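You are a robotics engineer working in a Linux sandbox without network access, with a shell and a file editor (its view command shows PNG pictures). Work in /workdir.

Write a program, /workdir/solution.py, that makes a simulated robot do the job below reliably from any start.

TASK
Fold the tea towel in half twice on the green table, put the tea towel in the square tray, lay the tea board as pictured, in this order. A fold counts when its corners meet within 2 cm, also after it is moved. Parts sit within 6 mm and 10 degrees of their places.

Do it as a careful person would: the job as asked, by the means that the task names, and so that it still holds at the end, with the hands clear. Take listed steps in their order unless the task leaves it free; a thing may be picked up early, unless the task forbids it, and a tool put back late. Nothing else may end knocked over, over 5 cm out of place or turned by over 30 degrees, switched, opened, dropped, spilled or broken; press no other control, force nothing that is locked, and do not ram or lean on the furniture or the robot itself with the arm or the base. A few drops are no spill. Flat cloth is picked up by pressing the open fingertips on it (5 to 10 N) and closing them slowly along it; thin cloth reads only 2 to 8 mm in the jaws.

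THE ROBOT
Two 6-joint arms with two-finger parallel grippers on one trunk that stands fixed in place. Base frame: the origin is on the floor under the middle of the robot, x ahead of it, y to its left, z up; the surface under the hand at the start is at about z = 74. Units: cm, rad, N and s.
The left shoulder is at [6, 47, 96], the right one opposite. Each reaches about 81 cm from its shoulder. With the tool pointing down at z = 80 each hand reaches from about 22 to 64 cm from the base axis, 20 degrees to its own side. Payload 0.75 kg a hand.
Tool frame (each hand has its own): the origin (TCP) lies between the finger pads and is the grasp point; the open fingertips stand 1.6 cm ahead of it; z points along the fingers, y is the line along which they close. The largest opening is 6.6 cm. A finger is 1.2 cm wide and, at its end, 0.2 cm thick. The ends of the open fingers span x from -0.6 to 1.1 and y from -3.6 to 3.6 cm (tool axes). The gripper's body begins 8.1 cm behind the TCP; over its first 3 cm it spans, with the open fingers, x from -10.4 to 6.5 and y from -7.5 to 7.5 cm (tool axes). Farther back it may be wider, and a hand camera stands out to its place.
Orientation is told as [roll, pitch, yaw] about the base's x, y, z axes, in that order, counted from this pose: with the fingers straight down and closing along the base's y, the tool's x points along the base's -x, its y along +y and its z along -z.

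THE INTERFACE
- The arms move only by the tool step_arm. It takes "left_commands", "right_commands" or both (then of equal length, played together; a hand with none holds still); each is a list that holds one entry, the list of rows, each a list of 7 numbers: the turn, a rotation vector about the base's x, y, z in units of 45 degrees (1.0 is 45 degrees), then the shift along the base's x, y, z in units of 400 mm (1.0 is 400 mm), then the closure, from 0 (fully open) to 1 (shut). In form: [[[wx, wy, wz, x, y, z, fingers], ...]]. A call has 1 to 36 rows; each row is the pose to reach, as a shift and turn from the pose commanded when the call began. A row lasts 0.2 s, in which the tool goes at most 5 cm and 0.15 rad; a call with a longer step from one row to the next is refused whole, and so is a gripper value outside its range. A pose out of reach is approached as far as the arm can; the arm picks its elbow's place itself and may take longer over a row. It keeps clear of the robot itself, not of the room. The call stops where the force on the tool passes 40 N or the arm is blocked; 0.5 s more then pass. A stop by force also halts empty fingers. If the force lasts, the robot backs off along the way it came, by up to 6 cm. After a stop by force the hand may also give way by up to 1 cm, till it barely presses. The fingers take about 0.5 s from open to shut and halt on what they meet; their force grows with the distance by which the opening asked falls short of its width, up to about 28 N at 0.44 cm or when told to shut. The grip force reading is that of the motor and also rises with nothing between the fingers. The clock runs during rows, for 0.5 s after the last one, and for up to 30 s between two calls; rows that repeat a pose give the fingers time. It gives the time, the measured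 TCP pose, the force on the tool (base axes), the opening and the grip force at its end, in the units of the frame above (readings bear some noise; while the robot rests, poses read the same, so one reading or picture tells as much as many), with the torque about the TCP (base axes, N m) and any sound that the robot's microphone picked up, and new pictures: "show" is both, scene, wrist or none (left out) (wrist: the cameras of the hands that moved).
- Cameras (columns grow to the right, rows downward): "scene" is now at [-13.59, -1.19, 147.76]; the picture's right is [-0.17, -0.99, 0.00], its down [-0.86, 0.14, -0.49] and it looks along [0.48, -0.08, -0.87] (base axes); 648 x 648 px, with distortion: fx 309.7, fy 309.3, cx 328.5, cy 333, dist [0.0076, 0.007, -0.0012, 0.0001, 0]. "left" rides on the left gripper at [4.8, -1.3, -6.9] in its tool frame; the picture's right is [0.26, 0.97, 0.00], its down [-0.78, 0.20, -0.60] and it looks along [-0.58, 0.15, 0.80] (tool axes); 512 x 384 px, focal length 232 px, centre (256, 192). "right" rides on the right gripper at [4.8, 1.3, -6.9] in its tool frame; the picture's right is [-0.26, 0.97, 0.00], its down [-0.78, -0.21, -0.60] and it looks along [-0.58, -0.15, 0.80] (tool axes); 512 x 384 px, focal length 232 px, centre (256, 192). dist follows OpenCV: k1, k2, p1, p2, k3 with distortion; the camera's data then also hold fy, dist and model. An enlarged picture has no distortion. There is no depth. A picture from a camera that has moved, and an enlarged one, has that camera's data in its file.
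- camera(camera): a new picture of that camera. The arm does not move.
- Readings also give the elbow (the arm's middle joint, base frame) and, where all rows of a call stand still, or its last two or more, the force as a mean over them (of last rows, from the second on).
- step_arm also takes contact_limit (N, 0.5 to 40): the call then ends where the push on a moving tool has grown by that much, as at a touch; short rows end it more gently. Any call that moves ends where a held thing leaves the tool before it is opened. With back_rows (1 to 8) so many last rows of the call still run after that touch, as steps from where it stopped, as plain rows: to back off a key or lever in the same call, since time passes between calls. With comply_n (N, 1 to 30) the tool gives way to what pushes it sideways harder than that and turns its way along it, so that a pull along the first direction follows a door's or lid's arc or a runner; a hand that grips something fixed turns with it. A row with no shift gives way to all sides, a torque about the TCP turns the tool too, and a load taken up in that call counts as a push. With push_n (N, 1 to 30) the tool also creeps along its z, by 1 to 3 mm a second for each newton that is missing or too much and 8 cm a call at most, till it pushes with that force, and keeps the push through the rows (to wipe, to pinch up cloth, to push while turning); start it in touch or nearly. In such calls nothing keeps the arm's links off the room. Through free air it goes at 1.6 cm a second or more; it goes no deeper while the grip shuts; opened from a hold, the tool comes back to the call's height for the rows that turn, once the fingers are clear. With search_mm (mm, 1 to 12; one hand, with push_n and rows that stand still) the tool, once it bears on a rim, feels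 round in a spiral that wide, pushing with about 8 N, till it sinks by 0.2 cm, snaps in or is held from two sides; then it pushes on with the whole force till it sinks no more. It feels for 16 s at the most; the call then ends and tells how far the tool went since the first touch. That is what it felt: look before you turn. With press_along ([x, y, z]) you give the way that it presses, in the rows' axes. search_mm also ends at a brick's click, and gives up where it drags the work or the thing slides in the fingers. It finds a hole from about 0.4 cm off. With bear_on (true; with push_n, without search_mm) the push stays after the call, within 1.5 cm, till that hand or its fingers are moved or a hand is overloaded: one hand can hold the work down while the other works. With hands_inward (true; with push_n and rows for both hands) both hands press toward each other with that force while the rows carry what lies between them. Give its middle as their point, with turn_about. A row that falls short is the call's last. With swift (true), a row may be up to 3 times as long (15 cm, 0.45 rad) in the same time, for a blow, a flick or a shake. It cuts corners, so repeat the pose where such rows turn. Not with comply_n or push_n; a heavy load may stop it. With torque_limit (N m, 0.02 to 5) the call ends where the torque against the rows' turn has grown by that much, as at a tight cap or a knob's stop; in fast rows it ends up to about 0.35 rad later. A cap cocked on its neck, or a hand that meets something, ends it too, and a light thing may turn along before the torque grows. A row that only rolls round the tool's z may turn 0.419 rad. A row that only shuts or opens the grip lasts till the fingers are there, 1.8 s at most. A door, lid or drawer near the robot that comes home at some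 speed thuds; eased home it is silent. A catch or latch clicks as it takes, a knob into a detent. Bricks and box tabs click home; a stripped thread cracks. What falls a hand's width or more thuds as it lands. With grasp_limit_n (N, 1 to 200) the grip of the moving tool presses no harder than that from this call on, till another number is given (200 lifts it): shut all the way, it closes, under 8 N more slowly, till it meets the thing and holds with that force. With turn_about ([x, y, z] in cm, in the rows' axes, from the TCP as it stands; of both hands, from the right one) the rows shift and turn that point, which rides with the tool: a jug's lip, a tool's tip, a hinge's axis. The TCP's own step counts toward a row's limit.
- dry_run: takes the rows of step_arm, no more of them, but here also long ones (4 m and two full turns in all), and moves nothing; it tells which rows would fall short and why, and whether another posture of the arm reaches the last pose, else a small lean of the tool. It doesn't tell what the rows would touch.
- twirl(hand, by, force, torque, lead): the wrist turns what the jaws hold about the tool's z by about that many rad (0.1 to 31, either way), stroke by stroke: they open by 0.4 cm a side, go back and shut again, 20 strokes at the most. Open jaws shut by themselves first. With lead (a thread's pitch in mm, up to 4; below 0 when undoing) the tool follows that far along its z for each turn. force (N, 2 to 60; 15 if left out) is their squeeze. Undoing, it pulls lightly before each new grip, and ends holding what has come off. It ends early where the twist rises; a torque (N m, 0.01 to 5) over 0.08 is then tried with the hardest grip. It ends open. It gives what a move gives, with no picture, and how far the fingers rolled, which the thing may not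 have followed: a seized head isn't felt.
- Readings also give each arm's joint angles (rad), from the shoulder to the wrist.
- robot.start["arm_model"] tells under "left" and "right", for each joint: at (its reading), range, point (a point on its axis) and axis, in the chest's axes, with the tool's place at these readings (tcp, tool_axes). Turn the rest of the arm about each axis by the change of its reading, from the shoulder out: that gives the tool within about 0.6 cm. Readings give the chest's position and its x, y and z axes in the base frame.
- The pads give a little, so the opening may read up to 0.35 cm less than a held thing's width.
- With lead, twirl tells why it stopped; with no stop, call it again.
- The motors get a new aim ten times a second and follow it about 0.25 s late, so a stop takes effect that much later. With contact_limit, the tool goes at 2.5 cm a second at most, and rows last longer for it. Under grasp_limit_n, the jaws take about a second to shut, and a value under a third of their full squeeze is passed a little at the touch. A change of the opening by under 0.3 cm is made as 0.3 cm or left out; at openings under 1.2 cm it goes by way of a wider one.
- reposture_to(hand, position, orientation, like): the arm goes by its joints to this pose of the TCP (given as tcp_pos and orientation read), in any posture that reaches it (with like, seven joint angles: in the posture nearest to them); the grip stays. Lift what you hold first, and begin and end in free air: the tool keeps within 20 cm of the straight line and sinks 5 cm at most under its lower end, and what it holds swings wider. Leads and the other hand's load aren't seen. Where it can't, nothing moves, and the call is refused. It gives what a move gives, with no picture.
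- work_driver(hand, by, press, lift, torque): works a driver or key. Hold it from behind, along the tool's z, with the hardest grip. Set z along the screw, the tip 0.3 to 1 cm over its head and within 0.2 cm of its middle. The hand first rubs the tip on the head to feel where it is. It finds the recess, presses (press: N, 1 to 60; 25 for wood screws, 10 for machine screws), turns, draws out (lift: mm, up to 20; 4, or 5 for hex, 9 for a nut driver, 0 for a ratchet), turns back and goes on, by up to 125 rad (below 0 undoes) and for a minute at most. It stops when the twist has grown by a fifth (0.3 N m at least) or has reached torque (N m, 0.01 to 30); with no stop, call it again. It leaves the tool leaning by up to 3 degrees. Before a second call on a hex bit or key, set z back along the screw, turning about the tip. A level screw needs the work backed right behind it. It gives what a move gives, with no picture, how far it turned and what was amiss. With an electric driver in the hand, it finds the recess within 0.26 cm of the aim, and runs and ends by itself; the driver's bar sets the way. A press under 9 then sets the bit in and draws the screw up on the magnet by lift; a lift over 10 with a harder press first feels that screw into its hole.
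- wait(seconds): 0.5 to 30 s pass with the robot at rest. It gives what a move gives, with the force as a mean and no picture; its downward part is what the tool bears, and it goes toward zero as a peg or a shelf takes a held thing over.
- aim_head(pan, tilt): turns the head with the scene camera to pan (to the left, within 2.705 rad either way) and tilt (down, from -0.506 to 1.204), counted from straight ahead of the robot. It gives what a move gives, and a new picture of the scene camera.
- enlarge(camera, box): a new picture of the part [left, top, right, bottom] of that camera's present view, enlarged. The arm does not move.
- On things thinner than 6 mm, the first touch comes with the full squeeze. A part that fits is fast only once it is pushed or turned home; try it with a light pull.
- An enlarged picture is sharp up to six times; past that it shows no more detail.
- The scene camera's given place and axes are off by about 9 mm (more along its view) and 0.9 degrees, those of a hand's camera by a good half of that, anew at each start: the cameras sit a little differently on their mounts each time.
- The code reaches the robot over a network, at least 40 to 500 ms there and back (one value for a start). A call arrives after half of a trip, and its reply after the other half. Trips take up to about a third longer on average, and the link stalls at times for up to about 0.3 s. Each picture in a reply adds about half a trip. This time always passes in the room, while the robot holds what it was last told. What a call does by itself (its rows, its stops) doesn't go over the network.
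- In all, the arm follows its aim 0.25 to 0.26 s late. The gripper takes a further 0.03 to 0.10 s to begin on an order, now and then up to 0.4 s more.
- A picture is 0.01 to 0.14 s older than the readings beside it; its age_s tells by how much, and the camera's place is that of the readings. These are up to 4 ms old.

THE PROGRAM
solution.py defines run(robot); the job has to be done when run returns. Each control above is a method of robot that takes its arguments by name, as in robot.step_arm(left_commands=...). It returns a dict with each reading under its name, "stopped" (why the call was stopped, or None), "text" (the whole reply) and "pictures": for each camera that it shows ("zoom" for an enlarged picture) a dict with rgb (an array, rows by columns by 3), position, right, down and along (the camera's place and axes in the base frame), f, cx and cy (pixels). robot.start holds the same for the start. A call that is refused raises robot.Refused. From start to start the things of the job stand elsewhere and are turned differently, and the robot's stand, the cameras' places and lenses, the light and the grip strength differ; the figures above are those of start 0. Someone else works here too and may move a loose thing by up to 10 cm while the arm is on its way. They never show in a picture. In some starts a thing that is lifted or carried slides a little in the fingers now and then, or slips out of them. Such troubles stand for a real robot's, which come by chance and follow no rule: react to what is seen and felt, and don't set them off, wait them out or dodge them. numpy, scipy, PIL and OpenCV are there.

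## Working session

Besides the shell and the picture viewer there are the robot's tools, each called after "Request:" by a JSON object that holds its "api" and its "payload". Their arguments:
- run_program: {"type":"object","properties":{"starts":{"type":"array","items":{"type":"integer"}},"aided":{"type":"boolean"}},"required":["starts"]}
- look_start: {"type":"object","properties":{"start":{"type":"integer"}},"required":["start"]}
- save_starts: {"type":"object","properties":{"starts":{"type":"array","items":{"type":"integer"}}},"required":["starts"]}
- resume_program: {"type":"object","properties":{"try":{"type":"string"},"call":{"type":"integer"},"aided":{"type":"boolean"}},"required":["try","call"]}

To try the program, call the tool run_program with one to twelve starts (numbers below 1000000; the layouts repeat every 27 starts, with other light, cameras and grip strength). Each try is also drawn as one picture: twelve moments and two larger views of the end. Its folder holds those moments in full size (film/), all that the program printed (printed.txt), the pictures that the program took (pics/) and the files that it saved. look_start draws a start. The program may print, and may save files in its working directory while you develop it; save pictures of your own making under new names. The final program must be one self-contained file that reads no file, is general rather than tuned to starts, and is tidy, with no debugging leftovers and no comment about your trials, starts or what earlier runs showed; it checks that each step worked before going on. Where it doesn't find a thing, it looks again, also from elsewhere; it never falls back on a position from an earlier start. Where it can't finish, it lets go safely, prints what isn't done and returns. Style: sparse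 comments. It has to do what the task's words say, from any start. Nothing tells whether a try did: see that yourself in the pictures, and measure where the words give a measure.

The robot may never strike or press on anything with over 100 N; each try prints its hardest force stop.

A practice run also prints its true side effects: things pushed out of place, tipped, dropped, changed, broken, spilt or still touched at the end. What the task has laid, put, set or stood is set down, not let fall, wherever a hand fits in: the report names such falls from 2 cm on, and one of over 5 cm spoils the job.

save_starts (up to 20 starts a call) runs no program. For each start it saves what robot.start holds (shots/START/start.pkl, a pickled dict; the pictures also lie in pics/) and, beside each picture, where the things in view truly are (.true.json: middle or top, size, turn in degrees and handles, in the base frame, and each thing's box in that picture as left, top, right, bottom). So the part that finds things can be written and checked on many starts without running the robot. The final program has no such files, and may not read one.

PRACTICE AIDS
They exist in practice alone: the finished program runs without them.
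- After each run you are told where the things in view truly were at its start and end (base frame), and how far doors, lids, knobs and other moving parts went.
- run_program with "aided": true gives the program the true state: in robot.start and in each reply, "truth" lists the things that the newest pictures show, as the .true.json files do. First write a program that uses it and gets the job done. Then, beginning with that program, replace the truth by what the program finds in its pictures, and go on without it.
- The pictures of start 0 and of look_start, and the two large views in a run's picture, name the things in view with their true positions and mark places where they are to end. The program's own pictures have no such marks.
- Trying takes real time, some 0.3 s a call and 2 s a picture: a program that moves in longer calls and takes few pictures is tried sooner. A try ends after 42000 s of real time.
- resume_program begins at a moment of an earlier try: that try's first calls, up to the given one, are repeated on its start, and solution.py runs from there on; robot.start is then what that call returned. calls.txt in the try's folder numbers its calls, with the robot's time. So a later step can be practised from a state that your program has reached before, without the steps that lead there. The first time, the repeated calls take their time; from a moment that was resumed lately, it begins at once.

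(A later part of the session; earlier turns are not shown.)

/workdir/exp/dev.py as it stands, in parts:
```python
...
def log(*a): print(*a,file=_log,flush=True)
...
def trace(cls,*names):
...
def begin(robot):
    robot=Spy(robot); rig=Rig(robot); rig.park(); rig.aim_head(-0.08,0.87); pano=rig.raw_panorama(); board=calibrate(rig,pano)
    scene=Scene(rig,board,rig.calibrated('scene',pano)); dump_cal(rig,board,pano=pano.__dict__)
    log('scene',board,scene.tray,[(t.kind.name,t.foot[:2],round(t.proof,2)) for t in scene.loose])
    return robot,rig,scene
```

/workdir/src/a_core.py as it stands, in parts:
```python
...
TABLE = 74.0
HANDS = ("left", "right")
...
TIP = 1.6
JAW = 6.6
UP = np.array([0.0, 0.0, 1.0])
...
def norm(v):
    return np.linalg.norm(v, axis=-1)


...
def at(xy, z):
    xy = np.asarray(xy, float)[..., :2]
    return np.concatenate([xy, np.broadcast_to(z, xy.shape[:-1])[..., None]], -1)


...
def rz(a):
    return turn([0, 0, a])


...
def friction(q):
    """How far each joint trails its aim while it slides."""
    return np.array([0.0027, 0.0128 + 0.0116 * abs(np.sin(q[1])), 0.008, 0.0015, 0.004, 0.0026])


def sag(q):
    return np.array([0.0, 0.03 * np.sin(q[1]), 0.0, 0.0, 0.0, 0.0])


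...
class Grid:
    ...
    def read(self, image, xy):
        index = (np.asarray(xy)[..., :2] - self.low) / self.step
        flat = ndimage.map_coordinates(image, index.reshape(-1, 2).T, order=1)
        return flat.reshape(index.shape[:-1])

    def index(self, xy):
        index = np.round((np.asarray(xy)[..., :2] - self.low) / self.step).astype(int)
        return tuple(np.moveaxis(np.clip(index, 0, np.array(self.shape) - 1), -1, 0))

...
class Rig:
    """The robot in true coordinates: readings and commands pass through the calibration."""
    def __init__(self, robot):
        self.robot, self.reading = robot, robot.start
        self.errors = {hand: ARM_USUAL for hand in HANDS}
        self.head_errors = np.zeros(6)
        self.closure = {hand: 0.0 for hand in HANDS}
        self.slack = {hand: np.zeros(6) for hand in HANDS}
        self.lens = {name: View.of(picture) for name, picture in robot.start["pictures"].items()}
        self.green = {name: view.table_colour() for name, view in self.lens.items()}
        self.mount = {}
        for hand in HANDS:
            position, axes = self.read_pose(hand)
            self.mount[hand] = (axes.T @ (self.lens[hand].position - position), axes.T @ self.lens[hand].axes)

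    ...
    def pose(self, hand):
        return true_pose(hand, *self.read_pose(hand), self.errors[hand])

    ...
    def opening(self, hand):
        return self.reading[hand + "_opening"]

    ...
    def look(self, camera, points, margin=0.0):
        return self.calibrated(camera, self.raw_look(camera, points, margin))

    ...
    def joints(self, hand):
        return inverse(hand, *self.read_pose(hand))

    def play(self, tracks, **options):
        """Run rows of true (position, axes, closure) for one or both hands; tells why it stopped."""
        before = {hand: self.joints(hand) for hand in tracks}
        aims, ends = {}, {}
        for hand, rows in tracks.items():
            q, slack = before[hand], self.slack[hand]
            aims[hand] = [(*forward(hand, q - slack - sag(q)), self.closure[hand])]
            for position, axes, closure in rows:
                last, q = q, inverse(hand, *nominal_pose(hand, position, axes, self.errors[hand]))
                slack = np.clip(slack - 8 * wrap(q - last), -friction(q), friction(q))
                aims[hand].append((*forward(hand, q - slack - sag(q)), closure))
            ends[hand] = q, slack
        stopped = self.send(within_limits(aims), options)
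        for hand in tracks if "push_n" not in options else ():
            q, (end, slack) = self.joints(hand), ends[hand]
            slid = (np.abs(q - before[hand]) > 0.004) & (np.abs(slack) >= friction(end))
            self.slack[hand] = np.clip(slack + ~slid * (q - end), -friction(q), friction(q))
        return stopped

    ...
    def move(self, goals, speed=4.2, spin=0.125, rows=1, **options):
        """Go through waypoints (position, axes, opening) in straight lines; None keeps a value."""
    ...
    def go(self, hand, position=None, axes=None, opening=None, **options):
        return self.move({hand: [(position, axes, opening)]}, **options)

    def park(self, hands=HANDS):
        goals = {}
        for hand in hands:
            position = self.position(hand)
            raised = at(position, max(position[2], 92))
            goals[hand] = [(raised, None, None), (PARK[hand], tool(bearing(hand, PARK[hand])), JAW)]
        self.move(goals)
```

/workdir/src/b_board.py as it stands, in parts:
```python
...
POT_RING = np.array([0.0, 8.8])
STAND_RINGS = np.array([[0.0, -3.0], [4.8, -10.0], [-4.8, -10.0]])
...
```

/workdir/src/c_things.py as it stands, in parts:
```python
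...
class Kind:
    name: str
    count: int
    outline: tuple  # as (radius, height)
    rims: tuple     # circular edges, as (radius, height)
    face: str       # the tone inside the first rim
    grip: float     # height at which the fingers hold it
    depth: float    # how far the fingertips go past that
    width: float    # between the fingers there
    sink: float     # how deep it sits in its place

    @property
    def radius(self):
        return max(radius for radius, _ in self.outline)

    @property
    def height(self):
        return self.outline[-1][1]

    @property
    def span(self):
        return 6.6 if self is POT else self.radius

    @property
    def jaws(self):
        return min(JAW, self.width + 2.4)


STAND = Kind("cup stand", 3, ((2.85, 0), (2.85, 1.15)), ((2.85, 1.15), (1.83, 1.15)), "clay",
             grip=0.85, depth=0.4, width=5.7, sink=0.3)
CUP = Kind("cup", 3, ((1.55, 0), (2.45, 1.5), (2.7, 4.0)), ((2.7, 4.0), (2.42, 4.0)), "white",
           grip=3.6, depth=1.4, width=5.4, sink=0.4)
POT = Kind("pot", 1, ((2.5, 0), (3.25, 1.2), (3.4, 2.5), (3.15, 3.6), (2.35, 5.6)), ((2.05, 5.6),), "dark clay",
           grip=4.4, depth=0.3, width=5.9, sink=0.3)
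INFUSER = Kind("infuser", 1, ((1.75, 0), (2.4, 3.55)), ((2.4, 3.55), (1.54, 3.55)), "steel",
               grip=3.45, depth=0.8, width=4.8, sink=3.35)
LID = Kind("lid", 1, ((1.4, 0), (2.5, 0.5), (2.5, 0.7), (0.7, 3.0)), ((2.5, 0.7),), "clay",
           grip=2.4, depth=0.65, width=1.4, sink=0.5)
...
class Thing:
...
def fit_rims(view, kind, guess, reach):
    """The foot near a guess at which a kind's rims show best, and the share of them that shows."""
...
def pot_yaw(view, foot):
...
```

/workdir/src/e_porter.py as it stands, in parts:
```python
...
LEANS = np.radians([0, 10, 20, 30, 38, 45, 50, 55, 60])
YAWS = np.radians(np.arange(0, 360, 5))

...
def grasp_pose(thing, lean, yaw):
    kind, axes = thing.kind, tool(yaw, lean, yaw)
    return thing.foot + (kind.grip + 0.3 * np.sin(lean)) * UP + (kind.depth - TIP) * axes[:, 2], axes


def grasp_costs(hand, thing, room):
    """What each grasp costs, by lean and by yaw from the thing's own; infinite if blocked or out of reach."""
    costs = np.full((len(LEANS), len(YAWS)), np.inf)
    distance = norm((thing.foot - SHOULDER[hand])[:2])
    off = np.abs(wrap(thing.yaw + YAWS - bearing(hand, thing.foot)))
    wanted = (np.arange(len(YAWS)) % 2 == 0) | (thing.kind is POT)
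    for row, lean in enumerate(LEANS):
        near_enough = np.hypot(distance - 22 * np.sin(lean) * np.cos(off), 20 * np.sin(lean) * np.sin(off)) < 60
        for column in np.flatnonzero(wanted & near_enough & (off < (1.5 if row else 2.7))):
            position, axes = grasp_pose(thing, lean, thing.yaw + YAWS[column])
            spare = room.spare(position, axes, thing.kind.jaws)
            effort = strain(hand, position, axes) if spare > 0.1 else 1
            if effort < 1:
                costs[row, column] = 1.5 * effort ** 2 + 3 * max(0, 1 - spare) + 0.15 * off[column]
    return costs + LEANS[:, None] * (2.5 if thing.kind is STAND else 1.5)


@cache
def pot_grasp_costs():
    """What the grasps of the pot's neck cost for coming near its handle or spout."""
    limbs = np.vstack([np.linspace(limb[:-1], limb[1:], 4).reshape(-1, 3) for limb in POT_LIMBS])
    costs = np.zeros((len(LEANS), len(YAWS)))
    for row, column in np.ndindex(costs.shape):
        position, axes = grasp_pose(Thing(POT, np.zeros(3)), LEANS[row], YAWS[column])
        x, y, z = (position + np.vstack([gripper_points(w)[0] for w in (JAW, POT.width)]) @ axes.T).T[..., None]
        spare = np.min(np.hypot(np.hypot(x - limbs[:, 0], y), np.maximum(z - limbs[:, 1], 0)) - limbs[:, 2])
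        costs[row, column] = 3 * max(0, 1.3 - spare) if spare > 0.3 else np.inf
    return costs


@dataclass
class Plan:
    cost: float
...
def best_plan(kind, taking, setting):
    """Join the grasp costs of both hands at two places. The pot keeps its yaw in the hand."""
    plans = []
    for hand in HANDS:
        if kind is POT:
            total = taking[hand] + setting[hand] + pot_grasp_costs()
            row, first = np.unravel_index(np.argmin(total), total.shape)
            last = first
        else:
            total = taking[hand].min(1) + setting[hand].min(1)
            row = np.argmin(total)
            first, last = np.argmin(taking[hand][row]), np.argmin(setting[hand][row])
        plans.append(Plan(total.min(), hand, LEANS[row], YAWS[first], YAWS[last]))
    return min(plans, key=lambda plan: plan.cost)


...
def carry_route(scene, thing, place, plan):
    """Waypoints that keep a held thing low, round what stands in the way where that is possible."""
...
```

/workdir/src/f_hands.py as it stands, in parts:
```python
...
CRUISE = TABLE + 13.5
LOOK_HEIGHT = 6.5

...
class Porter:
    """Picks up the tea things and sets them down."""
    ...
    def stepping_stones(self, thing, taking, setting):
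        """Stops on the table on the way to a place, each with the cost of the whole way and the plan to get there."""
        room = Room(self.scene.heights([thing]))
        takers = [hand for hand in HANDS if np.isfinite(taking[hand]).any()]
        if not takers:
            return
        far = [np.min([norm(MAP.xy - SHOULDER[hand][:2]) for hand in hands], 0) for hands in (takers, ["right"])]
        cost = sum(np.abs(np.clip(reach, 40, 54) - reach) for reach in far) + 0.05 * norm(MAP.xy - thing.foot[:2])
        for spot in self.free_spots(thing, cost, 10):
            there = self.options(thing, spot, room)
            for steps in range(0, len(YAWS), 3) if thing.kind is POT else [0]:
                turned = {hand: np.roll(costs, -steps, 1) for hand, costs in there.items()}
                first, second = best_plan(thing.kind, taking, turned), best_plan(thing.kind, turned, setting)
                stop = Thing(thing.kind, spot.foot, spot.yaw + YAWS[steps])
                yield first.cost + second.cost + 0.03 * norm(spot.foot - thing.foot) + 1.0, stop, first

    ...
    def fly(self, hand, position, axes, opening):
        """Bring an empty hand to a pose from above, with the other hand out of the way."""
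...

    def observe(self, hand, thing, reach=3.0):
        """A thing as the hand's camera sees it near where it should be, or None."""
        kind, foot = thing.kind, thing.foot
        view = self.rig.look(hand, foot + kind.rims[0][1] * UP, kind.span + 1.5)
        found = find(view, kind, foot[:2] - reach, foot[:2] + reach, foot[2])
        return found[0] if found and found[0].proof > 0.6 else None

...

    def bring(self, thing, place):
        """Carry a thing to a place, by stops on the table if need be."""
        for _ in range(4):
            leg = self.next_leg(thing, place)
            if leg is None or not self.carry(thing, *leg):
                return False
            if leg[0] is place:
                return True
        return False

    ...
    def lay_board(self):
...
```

View /workdir/pics/a.png

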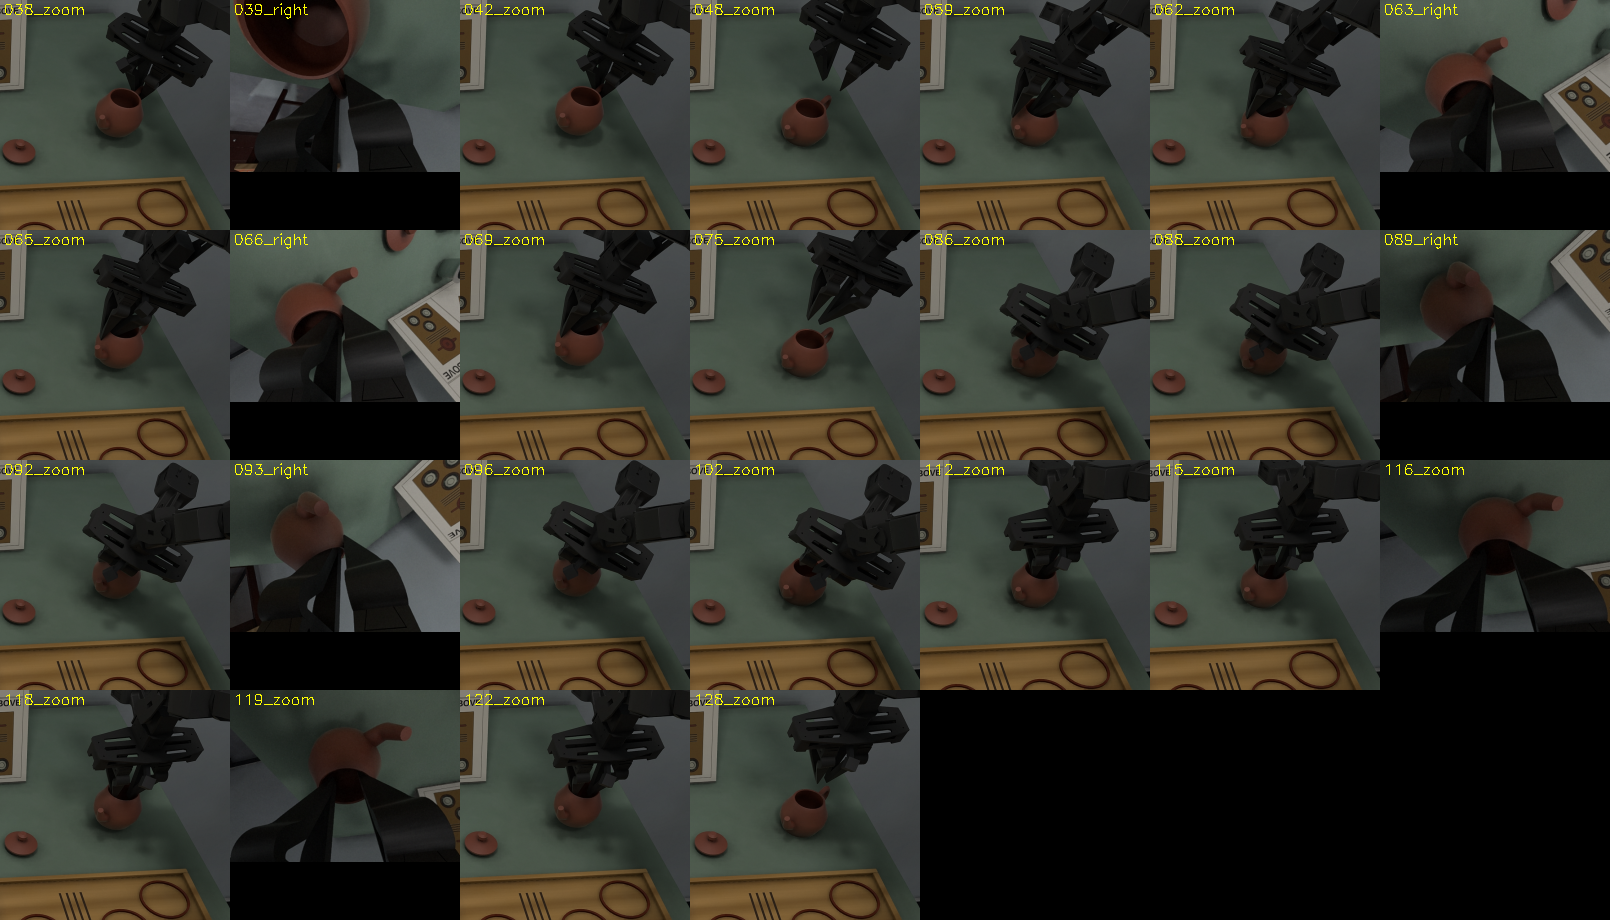

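```bash
cd /workdir
python3 - <<'EOF'
p='src/a_core.py'; s=open(p).read()
s=s.replace('''        self.slack = {hand: np.zeros(6) for hand in HANDS}
''','''        self.aim = {hand: self.joints(hand) - sag(self.joints(hand)) for hand in HANDS}
''')
s=s.replace('''            q, slack = before[hand], self.slack[hand]
''','''            q = before[hand]
            slack = np.clip(q - sag(q) - self.aim[hand], -friction(q), friction(q))
''')
s=s.replace('''        for hand in tracks if "push_n" not in options else ():
            q, (end, slack) = self.joints(hand), ends[hand]
            slid = (np.abs(q - before[hand]) > 0.004) & (np.abs(slack) >= friction(end))
            self.slack[hand] = np.clip(slack + ~slid * (q - end), -friction(q), friction(q))
''','''        for hand in tracks:
            q, (end, slack) = self.joints(hand), ends[hand]
            slid = (np.abs(q - before[hand]) > 0.004) & (np.abs(slack) >= friction(end)) | ("push_n" in options)
            self.aim[hand] = q - sag(q) - np.clip(slack + ~slid * (q - end), -friction(q), friction(q))
''')
open(p,'w').write(s)

p='src/c_things.py'; s=open(p).read()
s=s.replace('''    @property
    def jaws(self):
        return min(JAW, self.width + 2.4)
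''','''    def jaws(self, clearance=1.2):
        """The opening that leaves the fingers clear of it; the pot is held from inside its mouth."""
        return 0.6 if self is POT else min(JAW, self.width + 2 * clearance)
''')
s=s.replace("grip=4.4, depth=0.3, width=5.9, sink=0.3)","grip=5.6, depth=1.3, width=2.2, sink=0.3)")
open(p,'w').write(s)

p='src/e_porter.py'; s=open(p).read()
a=s.index('@cache\ndef pot_grasp_costs'); b=s.index('@dataclass\nclass Plan')
s=s[:a]+s[b:]
s=s.replace(" + pot_grasp_costs()","")
s=s.replace("thing.kind.jaws)","thing.kind.jaws())")
s=s.replace('''    return thing.foot + (kind.grip + 0.3 * np.sin(lean)) * UP + (kind.depth - TIP) * axes[:, 2], axes
''','''    height = kind.grip + (0.1 if kind is POT else 0.3) * np.sin(lean)
    return thing.foot + height * UP + (kind.depth - TIP) * axes[:, 2], axes
''')
s=s.replace('''    wanted = (np.arange(len(YAWS)) % 2 == 0) | (thing.kind is POT)
''','').replace("wanted & near_enough","near_enough").replace("YAWS = np.radians(np.arange(0, 360, 5))","YAWS = np.radians(np.arange(0, 360, 10))")
s=s.replace("LEANS[:, None] * (2.5 if thing.kind is STAND else 1.5)","LEANS[:, None] * (1.5 if thing.kind in (CUP, INFUSER, LID) else 2.5)")
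open(p,'w').write(s)

p='src/f_hands.py'; s=open(p).read()
s=s.replace("range(0, len(YAWS), 3) if","range(0, len(YAWS), 2) if")
a=s.index('    def observe'); b=s.index('    def bring')
s=s[:a]+'''    def observe(self, hand, thing):
        """A thing as the hand's camera sees it near where it should be, or None."""
        kind = thing.kind
        view = self.rig.look(hand, thing.foot + kind.rims[0][1] * UP, kind.span + 1.5)
        foot, proof = fit_rims(view, kind, thing.foot, 1.2)
        return Thing(kind, foot, pot_yaw(view, foot) if kind is POT else 0.0, proof) if proof > 0.55 else None

    def approach(self, hand, position, axes, back, entry, tolerance):
        """Come to a pose against the direction back, lined up before the last stretch, the entry."""
        rig = self.rig
        for attempt in range(3):
            for gap in (1.3, 0.7, 0.3):
                if rig.go(hand, position + (entry + gap) * back, axes, rows=2, speed=2.0):
                    return False
                error = rig.position(hand) - position - (entry + gap) * back
                lined_up = norm(np.cross(error, back)) < tolerance * (1 + attempt / 2 + (gap < 0.5) / 2)
                if lined_up and gap < 1 and abs(error @ back) < 0.25:
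                    break
            if lined_up:
                break
            rig.go(hand, position + (entry + 2.2) * back, axes)
        else:
            return False
        for gap in (entry / 2, 0.0) if entry > 2 else (0.0,):
            if rig.go(hand, position + gap * back, axes, rows=2, speed=0.7):
                return False
        if (rig.position(hand) - position) @ back > 0.15:
            rig.go(hand, position, axes)
        return abs((rig.position(hand) - position) @ back) < 0.45

    def let_go(self, hand, kind):
        position, axes = self.rig.pose(hand)
        self.rig.move({hand: [(None, None, kind.jaws(0.6))] * 2 + [
            (position - 2 * axes[:, 2], None, None), (position - LOOK_BACK * axes[:, 2], None, kind.jaws())]}, rows=2)

    def holds(self, hand, kind):
        return -0.75 < self.rig.opening(hand) - kind.width < 0.45

    def take(self, thing, plan):
        rig, hand, kind = self.rig, plan.hand, thing.kind
        yaw = thing.yaw + plan.taking
        position, axes = grasp_pose(thing, plan.lean, yaw)
        self.fly(hand, position - LOOK_BACK * axes[:, 2], axes, kind.jaws())
        seen = self.observe(hand, thing)
        if seen is None:
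            return False
        thing.foot = seen.foot
        position, axes = grasp_pose(thing, plan.lean, yaw)
        entry = kind.height - kind.grip + kind.depth + kind.radius * np.sin(plan.lean) / 2
        if self.approach(hand, position, axes, -axes[:, 2], entry, 0.2):
            rig.move({hand: [(None, None, kind.width + 1.0 if kind is POT else 0.0)] * 2}, grasp_limit_n=20)
            if self.holds(hand, kind):
                return True
        self.let_go(hand, kind)
        return False

    def in_hand(self, hand, kind, foot):
        """Where a held thing's foot really is, given where it should be."""
        view = self.rig.look(hand, foot + kind.rims[0][1] * UP, kind.rims[0][0] + 1.0)
        seen, proof = fit_rims(view, kind, foot, 0.7)
        return seen if proof > 0.4 else foot

    def carry(self, thing, place, plan):
        """Take a thing to a place. Tells whether it was seen there in the end; the scene is kept up to date."""
        rig, hand, kind = self.rig, plan.hand, thing.kind
        if not self.take(thing, plan):
            return False
        position, axes = rig.pose(hand)
        offset = axes.T @ (thing.foot - position) * [1, 0, 1]
        seated = place.foot[2] > TABLE
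        entry, drop = kind.sink * seated, 0.6 * (kind is INFUSER and seated)
        route = carry_route(self.scene, thing, place, plan)
        goal, axes = grasp_pose(place, plan.lean, place.yaw + plan.setting)
        hover = goal + (entry + 2.2) * UP
        route += [(at(hover, max(hover[2] + 0.8, route[-1][0][2])), None, None), (hover, None, None)]
        done = not rig.move({hand: route[:1] + route}, speed=3.4) and self.holds(hand, kind)
        if done:
            if seated:
                position, held = rig.pose(hand)
                offset = held.T @ (self.in_hand(hand, kind, position + held @ offset) - position)
            goal = place.foot + drop * UP - axes @ offset
            done = self.approach(hand, goal, axes, UP, entry - drop, 0.12 if seated else 0.6)
        self.let_go(hand, kind)
        seen = self.observe(hand, place) if done else None
        if seen is not None:
            thing.foot, thing.yaw = seen.foot, seen.yaw
        return seen is not None

'''+s[b:]
s=s.replace("LOOK_HEIGHT = 6.5","LOOK_BACK = 6.5")
open(p,'w').write(s)
EOF
cat >> exp/dev.py <<'EOF'
KN={'cup stand':'cup stand','cup':'celadon cup','pot':'small clay pot','infuser':'steel infuser','lid':'clay lid'}
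def true_of(rig,scene,kind,foot):
    T=[t for t in getattr(rig.robot,'things',[]) if t['name']==KN[kind.name]]
    if not T: return None
    t=min(T,key=lambda t:norm(np.array(t['centre'][:2])-foot[:2]))
    return np.r_[np.array(t['centre'][:2])-rig.robot.gauge,t['foot_top_z'][0]],t.get('tilt')
def watch_porter():
    trace(Porter,'approach','take','carry','lay','set_aside','search')
    for name in ('observe','in_hand'):
        def w(f,name=name):
            def g(self,hand,a,*b):
                r=f(self,hand,a,*b); kind=a if b else a.kind; exp=b[0] if b else a.foot; got=r if b else (r.foot if r else None)
                t=true_of(self.rig,self.scene,kind,exp)
                log(f'   #{self.rig.robot.n} {name} {kind.name} exp',exp,'seen-exp',None if got is None else got-exp,'true-exp',t and t[0]-exp,'tilt',t and t[1],'' if b or not r else f'proof {r.proof:.2f} yaw {r.yaw:.2f}','open',self.rig.opening(hand))
                return r
            return g
        setattr(Porter,name,w(getattr(Porter,name)))
    def wg(f):
        def g(self,hand,position=None,axes=None,opening=None,**k):
            r=f(self,hand,position,axes,opening,**k)
            if position is not None: log('      go',position,'err',self.position(hand)-position)
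            return r
        return g
    Rig.go=wg(Rig.go)
def final_report(rig,scene):
    rig.park(); rig.look('scene',at(scene.board,TABLE),22); T=rig.robot.things
    b=[t for t in T if 'tea board' in t['name']][0]; B=np.array([*b['centre'][:2],np.radians(b['yaw'])])
    for t in T:
        if t['name'] in KN.values():
            p=(np.array(t['centre'][:2])-B[:2])@rz(B[2])[:2,:2]; R=np.vstack([POT_RING,STAND_RINGS]); d=(p-R)[np.argmin(norm(p-R))]
            log('FINAL',t['name'],d,'off %.2f'%norm(d),t['foot_top_z'],'tilt',t['tilt'],'yaw',t['yaw']-b['yaw'] if 'pot' in t['name'] else '')
EOF
python3 - <<'EOF'
p='/workdir/exp/dev.py'; s=open(p).read()
s=s.replace("    return robot,rig,scene\n","    b=robot.truth.get('bamboo tea board'); robot.gauge=np.array(b['centre'][:2])-board[:2] if b else np.zeros(2); log('gauge',robot.gauge)\n    return robot,rig,scene\n")
open(p,'w').write(s)
EOF
cat > exp/e5.py <<'EOF'
watch_porter()
def run(robot):
    robot,rig,scene=begin(robot)
    try: Porter(rig,scene).lay_board()
    except Exception: log(traceback.format_exc()); print('FAILED')
    final_report(rig,scene)
EOF
python3 fake.py | cut -c1-260 | grep -o "^[0-9]* \|pot:[^ ]*\|[a-z]*:[^ ]*FAIL" | tr '\n' ' '; ./build.sh exp/e5.py
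```

```text
0  pot:r38(4.0,h4,s0.6) 1  pot:r30(3.0,h4,s0.3) 2  pot:r20(2.1,h4,s0.5) 3  pot:r30(3.0,h4,s0.4)r0(0.3,h4,s0.0) 4  pot:r30(3.5,h5,s0.7) 5  pot:r30(2.9,h4,s0.4)r0(0.3,h4,s0.0) 6  pot:r30(3.5,h4,s0.7)r0(0.3,h4,s0.0) 7  pot:r38(3.6,h5,s0.7)r0(0.3,h4,s0.0) 8  pot:r10(1.1,h4,s0.3) 9  pot:r0(0.4,h4,s0.6) 10  pot:r0(0.1,h4,s0.0) 11  pot:r0(0.8,h4,s0.5) 12  pot:r45(4.6,h4,s0.6) 13  pot:r30(2.9,h4,s0.1) 14  pot:r38(4.1,h4,s0.6) 15  pot:r30(3.7,h4,s0.7) 16  pot:r20(2.1,h4,s0.4) 17  pot:r38(3.5,h4,s0.2)r0(0.3,h4,s0.0) 18  pot:r30(2.9,h4,s0.2) 19  and:FAIL pot:r50(5.6,h4,s0.8)r0(0.2,h4,s0.0) 20  pot:r45(4.8,h4,s0.7) 21  pot:r30(2.9,h4,s0.1) 22  pot:r10(1.6,h4,s0.7) 23  pot:r50(5.1,h4,s0.6) 24  pot:r38(3.6,h8,s0.8)r0(0.2,h4,s0.0) 25  pot:r45(4.6,h4,s0.9) 26  pot:r30(2.8,h4,s0.0) 
```

Request:
{"api": "run_program", "payload": {"starts": [0,4,10,19], "aided": true}}

```text
start 0: the program ran to its end; ended at 363 s after 221 calls; force stops 0; side effects: none; picture: runs/013_start0/film.png
truly, at the start (base frame, cm): tea towel middle [51.6, -11.9, 75.8], its own corners [[45.7, -4.6, 74.1], [46.5, -14.3, 74.1], [60.8, -20.5, 74.1], [60.4, -1.5, 74.1]], 34% lying open; green table top [58.8, 15.0, 74.0], turned 90.0 degrees; basket top [58.9, 24.0, 74.5], turned -91.0 degrees; bamboo tea board middle [44.6, -37.8, 75.1], turned -85.0 degrees; cup stand middle [30.4, 26.9, 74.6], turned 100.0 degrees; celadon cup middle [38.9, 29.9, 76.0], turned -96.0 degrees; cup stand middle [38.1, 2.0, 74.6], turned 83.0 degrees; celadon cup middle [40.8, 17.5, 76.0], turned 118.0 degrees; cup stand middle [30.4, 16.2, 74.6], turned 74.0 degrees; celadon cup middle [39.6, -19.7, 76.0], turned 100.0 degrees; small clay pot middle [76.0, -44.0, 76.8], turned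 -60.0 degrees; steel infuser middle [50.8, -0.4, 75.8], turned 100.0 degrees; clay lid middle [65.2, -36.2, 75.5], turned -104.0 degrees; thumb nut middle [30.8, 38.0, 74.5], turned -90.0 degrees; thumb nut middle [35.8, 38.0, 74.5], turned -90.0 degrees; square tray middle [58.9, 24.0, 75.5], turned -91.0 degrees
truly, at the end (base frame, cm): tea towel middle [51.6, -11.9, 75.8], its own corners [[45.7, -4.6, 74.1], [46.5, -14.3, 74.1], [60.8, -20.5, 74.1], [60.4, -1.5, 74.1]], 34% lying open; green table top [58.8, 15.0, 74.0], turned 90.0 degrees; basket top [58.9, 24.0, 74.5], turned -91.0 degrees; bamboo tea board middle [44.7, -37.7, 75.1], turned -86.0 degrees; cup stand middle [35.0, -43.4, 76.2], turned 60.0 degrees; celadon cup middle [35.0, -43.5, 78.4], turned -174.0 degrees; cup stand middle [41.6, -38.1, 76.2], turned 33.0 degrees; celadon cup middle [34.4, -33.6, 78.4], turned 67.0 degrees; cup stand middle [34.3, -33.6, 76.2], turned -25.0 degrees; celadon cup middle [41.7, -38.2, 78.4], turned 71.0 degrees; small clay pot middle [53.3, -37.2, 78.4], turned -92.0 degrees; clay lid middle [53.4, -37.1, 82.1], turned -155.0 degrees; thumb nut middle [30.8, 43.0, 74.5], turned -90.0 degrees; thumb nut middle [35.8, 43.0, 74.5], turned -90.0 degrees; cell clamp middle [32.8, 49.2, 74.4], turned -90.0 degrees; thumb nut middle [30.8, 38.0, 74.5], turned -90.0 degrees

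start 4: the program ran to its end; ended at 255 s after 190 calls; force stops 0; side effects: none; picture: runs/013_start4/film.png
truly, at the start (base frame, cm): tea towel middle [46.6, 3.1, 75.8], its own corners [[40.7, 10.4, 74.1], [41.5, 0.7, 74.1], [55.8, -5.5, 74.1], [55.4, 13.5, 74.1]], 34% lying open; green table top [53.8, 30.0, 74.0], turned 90.0 degrees; basket top [41.5, 38.1, 74.5], turned -85.0 degrees; bamboo tea board middle [40.7, -20.4, 75.1], turned 92.0 degrees; cup stand middle [22.6, 33.6, 74.6], turned 172.0 degrees; celadon cup middle [60.9, 22.3, 76.0], turned 113.0 degrees; cup stand middle [31.6, 6.0, 74.6], turned 159.0 degrees; celadon cup middle [52.8, 20.5, 76.0], turned -7.0 degrees; cup stand middle [29.8, 16.6, 74.6], turned -100.0 degrees; celadon cup middle [39.4, 17.8, 76.0], turned 163.0 degrees; small clay pot middle [72.2, -31.2, 76.8], turned 138.0 degrees; steel infuser middle [44.8, -39.0, 75.8], turned -159.0 degrees; clay lid middle [60.8, -14.1, 75.5], turned -99.0 degrees; square tray middle [41.5, 38.1, 75.5], turned -85.0 degrees; orange fuse middle [47.3, 55.5, 75.1], turned -90.0 degrees; circuit board middle [38.8, 55.5, 75.0], turned -90.0 degrees
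truly, at the end (base frame, cm): tea towel middle [46.6, 3.1, 75.8], its own corners [[40.7, 10.4, 74.1], [41.5, 0.7, 74.1], [55.8, -5.5, 74.1], [55.4, 13.5, 74.1]], 34% lying open; green table top [53.8, 30.0, 74.0], turned 90.0 degrees; basket top [41.5, 38.1, 74.5], turned -85.0 degrees; bamboo tea board middle [40.8, -20.5, 75.1], turned 92.0 degrees; cup stand middle [22.6, 33.6, 74.6], turned 172.0 degrees; celadon cup middle [60.9, 22.3, 76.0], turned 113.0 degrees; cup stand middle [50.4, -15.5, 76.2], turned 140.0 degrees; celadon cup middle [52.8, 20.5, 76.0], turned -7.0 degrees; cup stand middle [50.9, -24.8, 76.2], turned -110.0 degrees; celadon cup middle [39.4, 17.8, 76.0], turned 163.0 degrees; small clay pot middle [72.2, -31.2, 76.8], turned 138.0 degrees; steel infuser middle [44.8, -39.0, 75.8], turned -159.0 degrees; clay lid middle [60.8, -14.1, 75.5], turned -99.0 degrees; thumb nut middle [30.8, 53.0, 74.5], turned -90.0 degrees; thumb nut middle [25.8, 53.0, 74.5], turned -90.0 degrees; thumb nut middle [30.8, 58.0, 74.5], turned -90.0 degrees
FAILED

start 10: the program ran to its end; ended at 447 s after 245 calls; force stops 0; side effects: none; picture: runs/013_start10/film.png
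truly, at the start (base frame, cm): tea towel middle [51.6, -11.9, 75.8], its own corners [[45.7, -4.6, 74.1], [46.5, -14.3, 74.1], [60.8, -20.5, 74.1], [60.4, -1.5, 74.1]], 34% lying open; green table top [58.8, 15.0, 74.0], turned 90.0 degrees; basket top [58.6, 22.9, 74.5], turned -99.0 degrees; bamboo tea board middle [39.7, -35.9, 75.1], turned -1.0 degrees; cup stand middle [28.9, 29.6, 74.6], turned 87.0 degrees; celadon cup middle [37.3, 22.4, 76.0], turned -54.0 degrees; cup stand middle [38.2, 3.4, 74.6], turned 19.0 degrees; celadon cup middle [50.7, 0.6, 76.0], turned 53.0 degrees; cup stand middle [31.6, 12.9, 74.6], turned 42.0 degrees; celadon cup middle [30.2, -11.5, 76.0], turned 6.0 degrees; small clay pot middle [60.8, -44.8, 76.8], turned -56.0 degrees; steel infuser middle [68.2, -18.2, 75.8], turned -86.0 degrees; clay lid middle [57.8, -28.8, 75.5], turned -35.0 degrees; square tray middle [58.6, 22.9, 75.5], turned -99.0 degrees; thumb nut middle [35.8, 38.0, 74.5], turned -90.0 degrees; thumb nut middle [30.8, 38.0, 74.5], turned -90.0 degrees
truly, at the end (base frame, cm): tea towel middle [51.6, -11.9, 75.8], its own corners [[45.7, -4.6, 74.1], [46.5, -14.3, 74.1], [60.8, -20.5, 74.1], [60.4, -1.5, 74.1]], 34% lying open; green table top [58.8, 15.0, 74.0], turned 90.0 degrees; basket top [58.6, 22.9, 74.5], turned -99.0 degrees; bamboo tea board middle [39.5, -35.9, 75.1], turned -1.0 degrees; cup stand middle [34.6, -45.9, 76.2], turned 37.0 degrees; celadon cup middle [39.6, -39.0, 78.4], turned -124.0 degrees; cup stand middle [44.0, -45.8, 76.2], turned -72.0 degrees; celadon cup middle [34.7, -45.8, 78.4], turned 63.0 degrees; cup stand middle [39.6, -39.0, 76.2], turned 31.0 degrees; celadon cup middle [44.6, -46.0, 78.7], turned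 -54.0 degrees; small clay pot middle [39.8, -27.0, 78.4], turned -6.0 degrees; clay lid middle [39.8, -27.1, 82.1], turned -26.0 degrees; thumb nut middle [30.8, 43.0, 74.5], turned -90.0 degrees; thumb nut middle [35.8, 43.0, 74.5], turned -90.0 degrees; cell clamp middle [32.8, 49.2, 74.4], turned -90.0 degrees; thumb nut middle [30.8, 38.0, 74.5], turned -90.0 degrees

start 19: the program ran to its end; ended at 440 s after 284 calls; force stops 0; side effects: none; picture: runs/013_start19/film.png
truly, at the start (base frame, cm): tea towel middle [48.0, -13.6, 75.9], its own corners [[43.5, -6.2, 74.3], [43.5, -15.6, 74.1], [57.7, -18.9, 74.2], [52.9, -2.9, 74.1]], 34% lying open; green table top [58.8, 15.0, 74.0], turned 90.0 degrees; basket top [57.2, 22.1, 74.5], turned -106.0 degrees; bamboo tea board middle [46.2, -44.4, 75.1], turned -90.0 degrees; cup stand middle [29.6, 26.3, 74.6], turned -86.0 degrees; celadon cup middle [37.8, 27.5, 76.0], turned -26.0 degrees; cup stand middle [36.0, -12.2, 74.6], turned -176.0 degrees; celadon cup middle [51.2, 0.3, 76.0], turned 95.0 degrees; cup stand middle [59.7, 3.0, 74.6], turned 25.0 degrees; celadon cup middle [30.5, 15.0, 76.0], turned -142.0 degrees; small clay pot middle [79.9, -44.4, 76.8], turned -89.0 degrees; steel infuser middle [67.1, -14.0, 75.8], turned -115.0 degrees; clay lid middle [30.6, -21.7, 75.5], turned 29.0 degrees; square tray middle [57.2, 22.1, 75.5], turned -106.0 degrees; thumb nut middle [35.8, 38.0, 74.5], turned -90.0 degrees; thumb nut middle [30.8, 38.0, 74.5], turned -90.0 degrees
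truly, at the end (base frame, cm): tea towel middle [48.0, -13.6, 75.9], its own corners [[43.5, -6.2, 74.3], [43.5, -15.6, 74.1], [57.7, -18.9, 74.2], [52.9, -2.9, 74.1]], 34% lying open; green table top [58.8, 15.0, 74.0], turned 90.0 degrees; basket top [57.2, 22.1, 74.5], turned -106.0 degrees; bamboo tea board middle [46.2, -44.4, 75.1], turned -90.0 degrees; cup stand middle [36.2, -39.6, 76.2], turned -135.0 degrees; celadon cup middle [36.1, -49.2, 78.4], turned -118.0 degrees; cup stand middle [43.4, -44.4, 76.2], turned 133.0 degrees; celadon cup middle [43.4, -44.3, 78.4], turned 49.0 degrees; cup stand middle [36.2, -49.1, 76.2], turned -59.0 degrees; celadon cup middle [36.2, -39.4, 78.4], turned -142.0 degrees; small clay pot middle [55.1, -44.7, 78.4], turned -93.0 degrees; steel infuser middle [55.0, -44.4, 79.6], turned -164.0 degrees; clay lid middle [55.0, -44.3, 82.1], turned -20.0 degrees; thumb nut middle [30.8, 43.0, 74.5], turned -90.0 degrees; cell clamp middle [32.8, 49.2, 74.4], turned -90.0 degrees; thumb nut middle [35.8, 43.0, 74.5], turned -90.0 degrees
```

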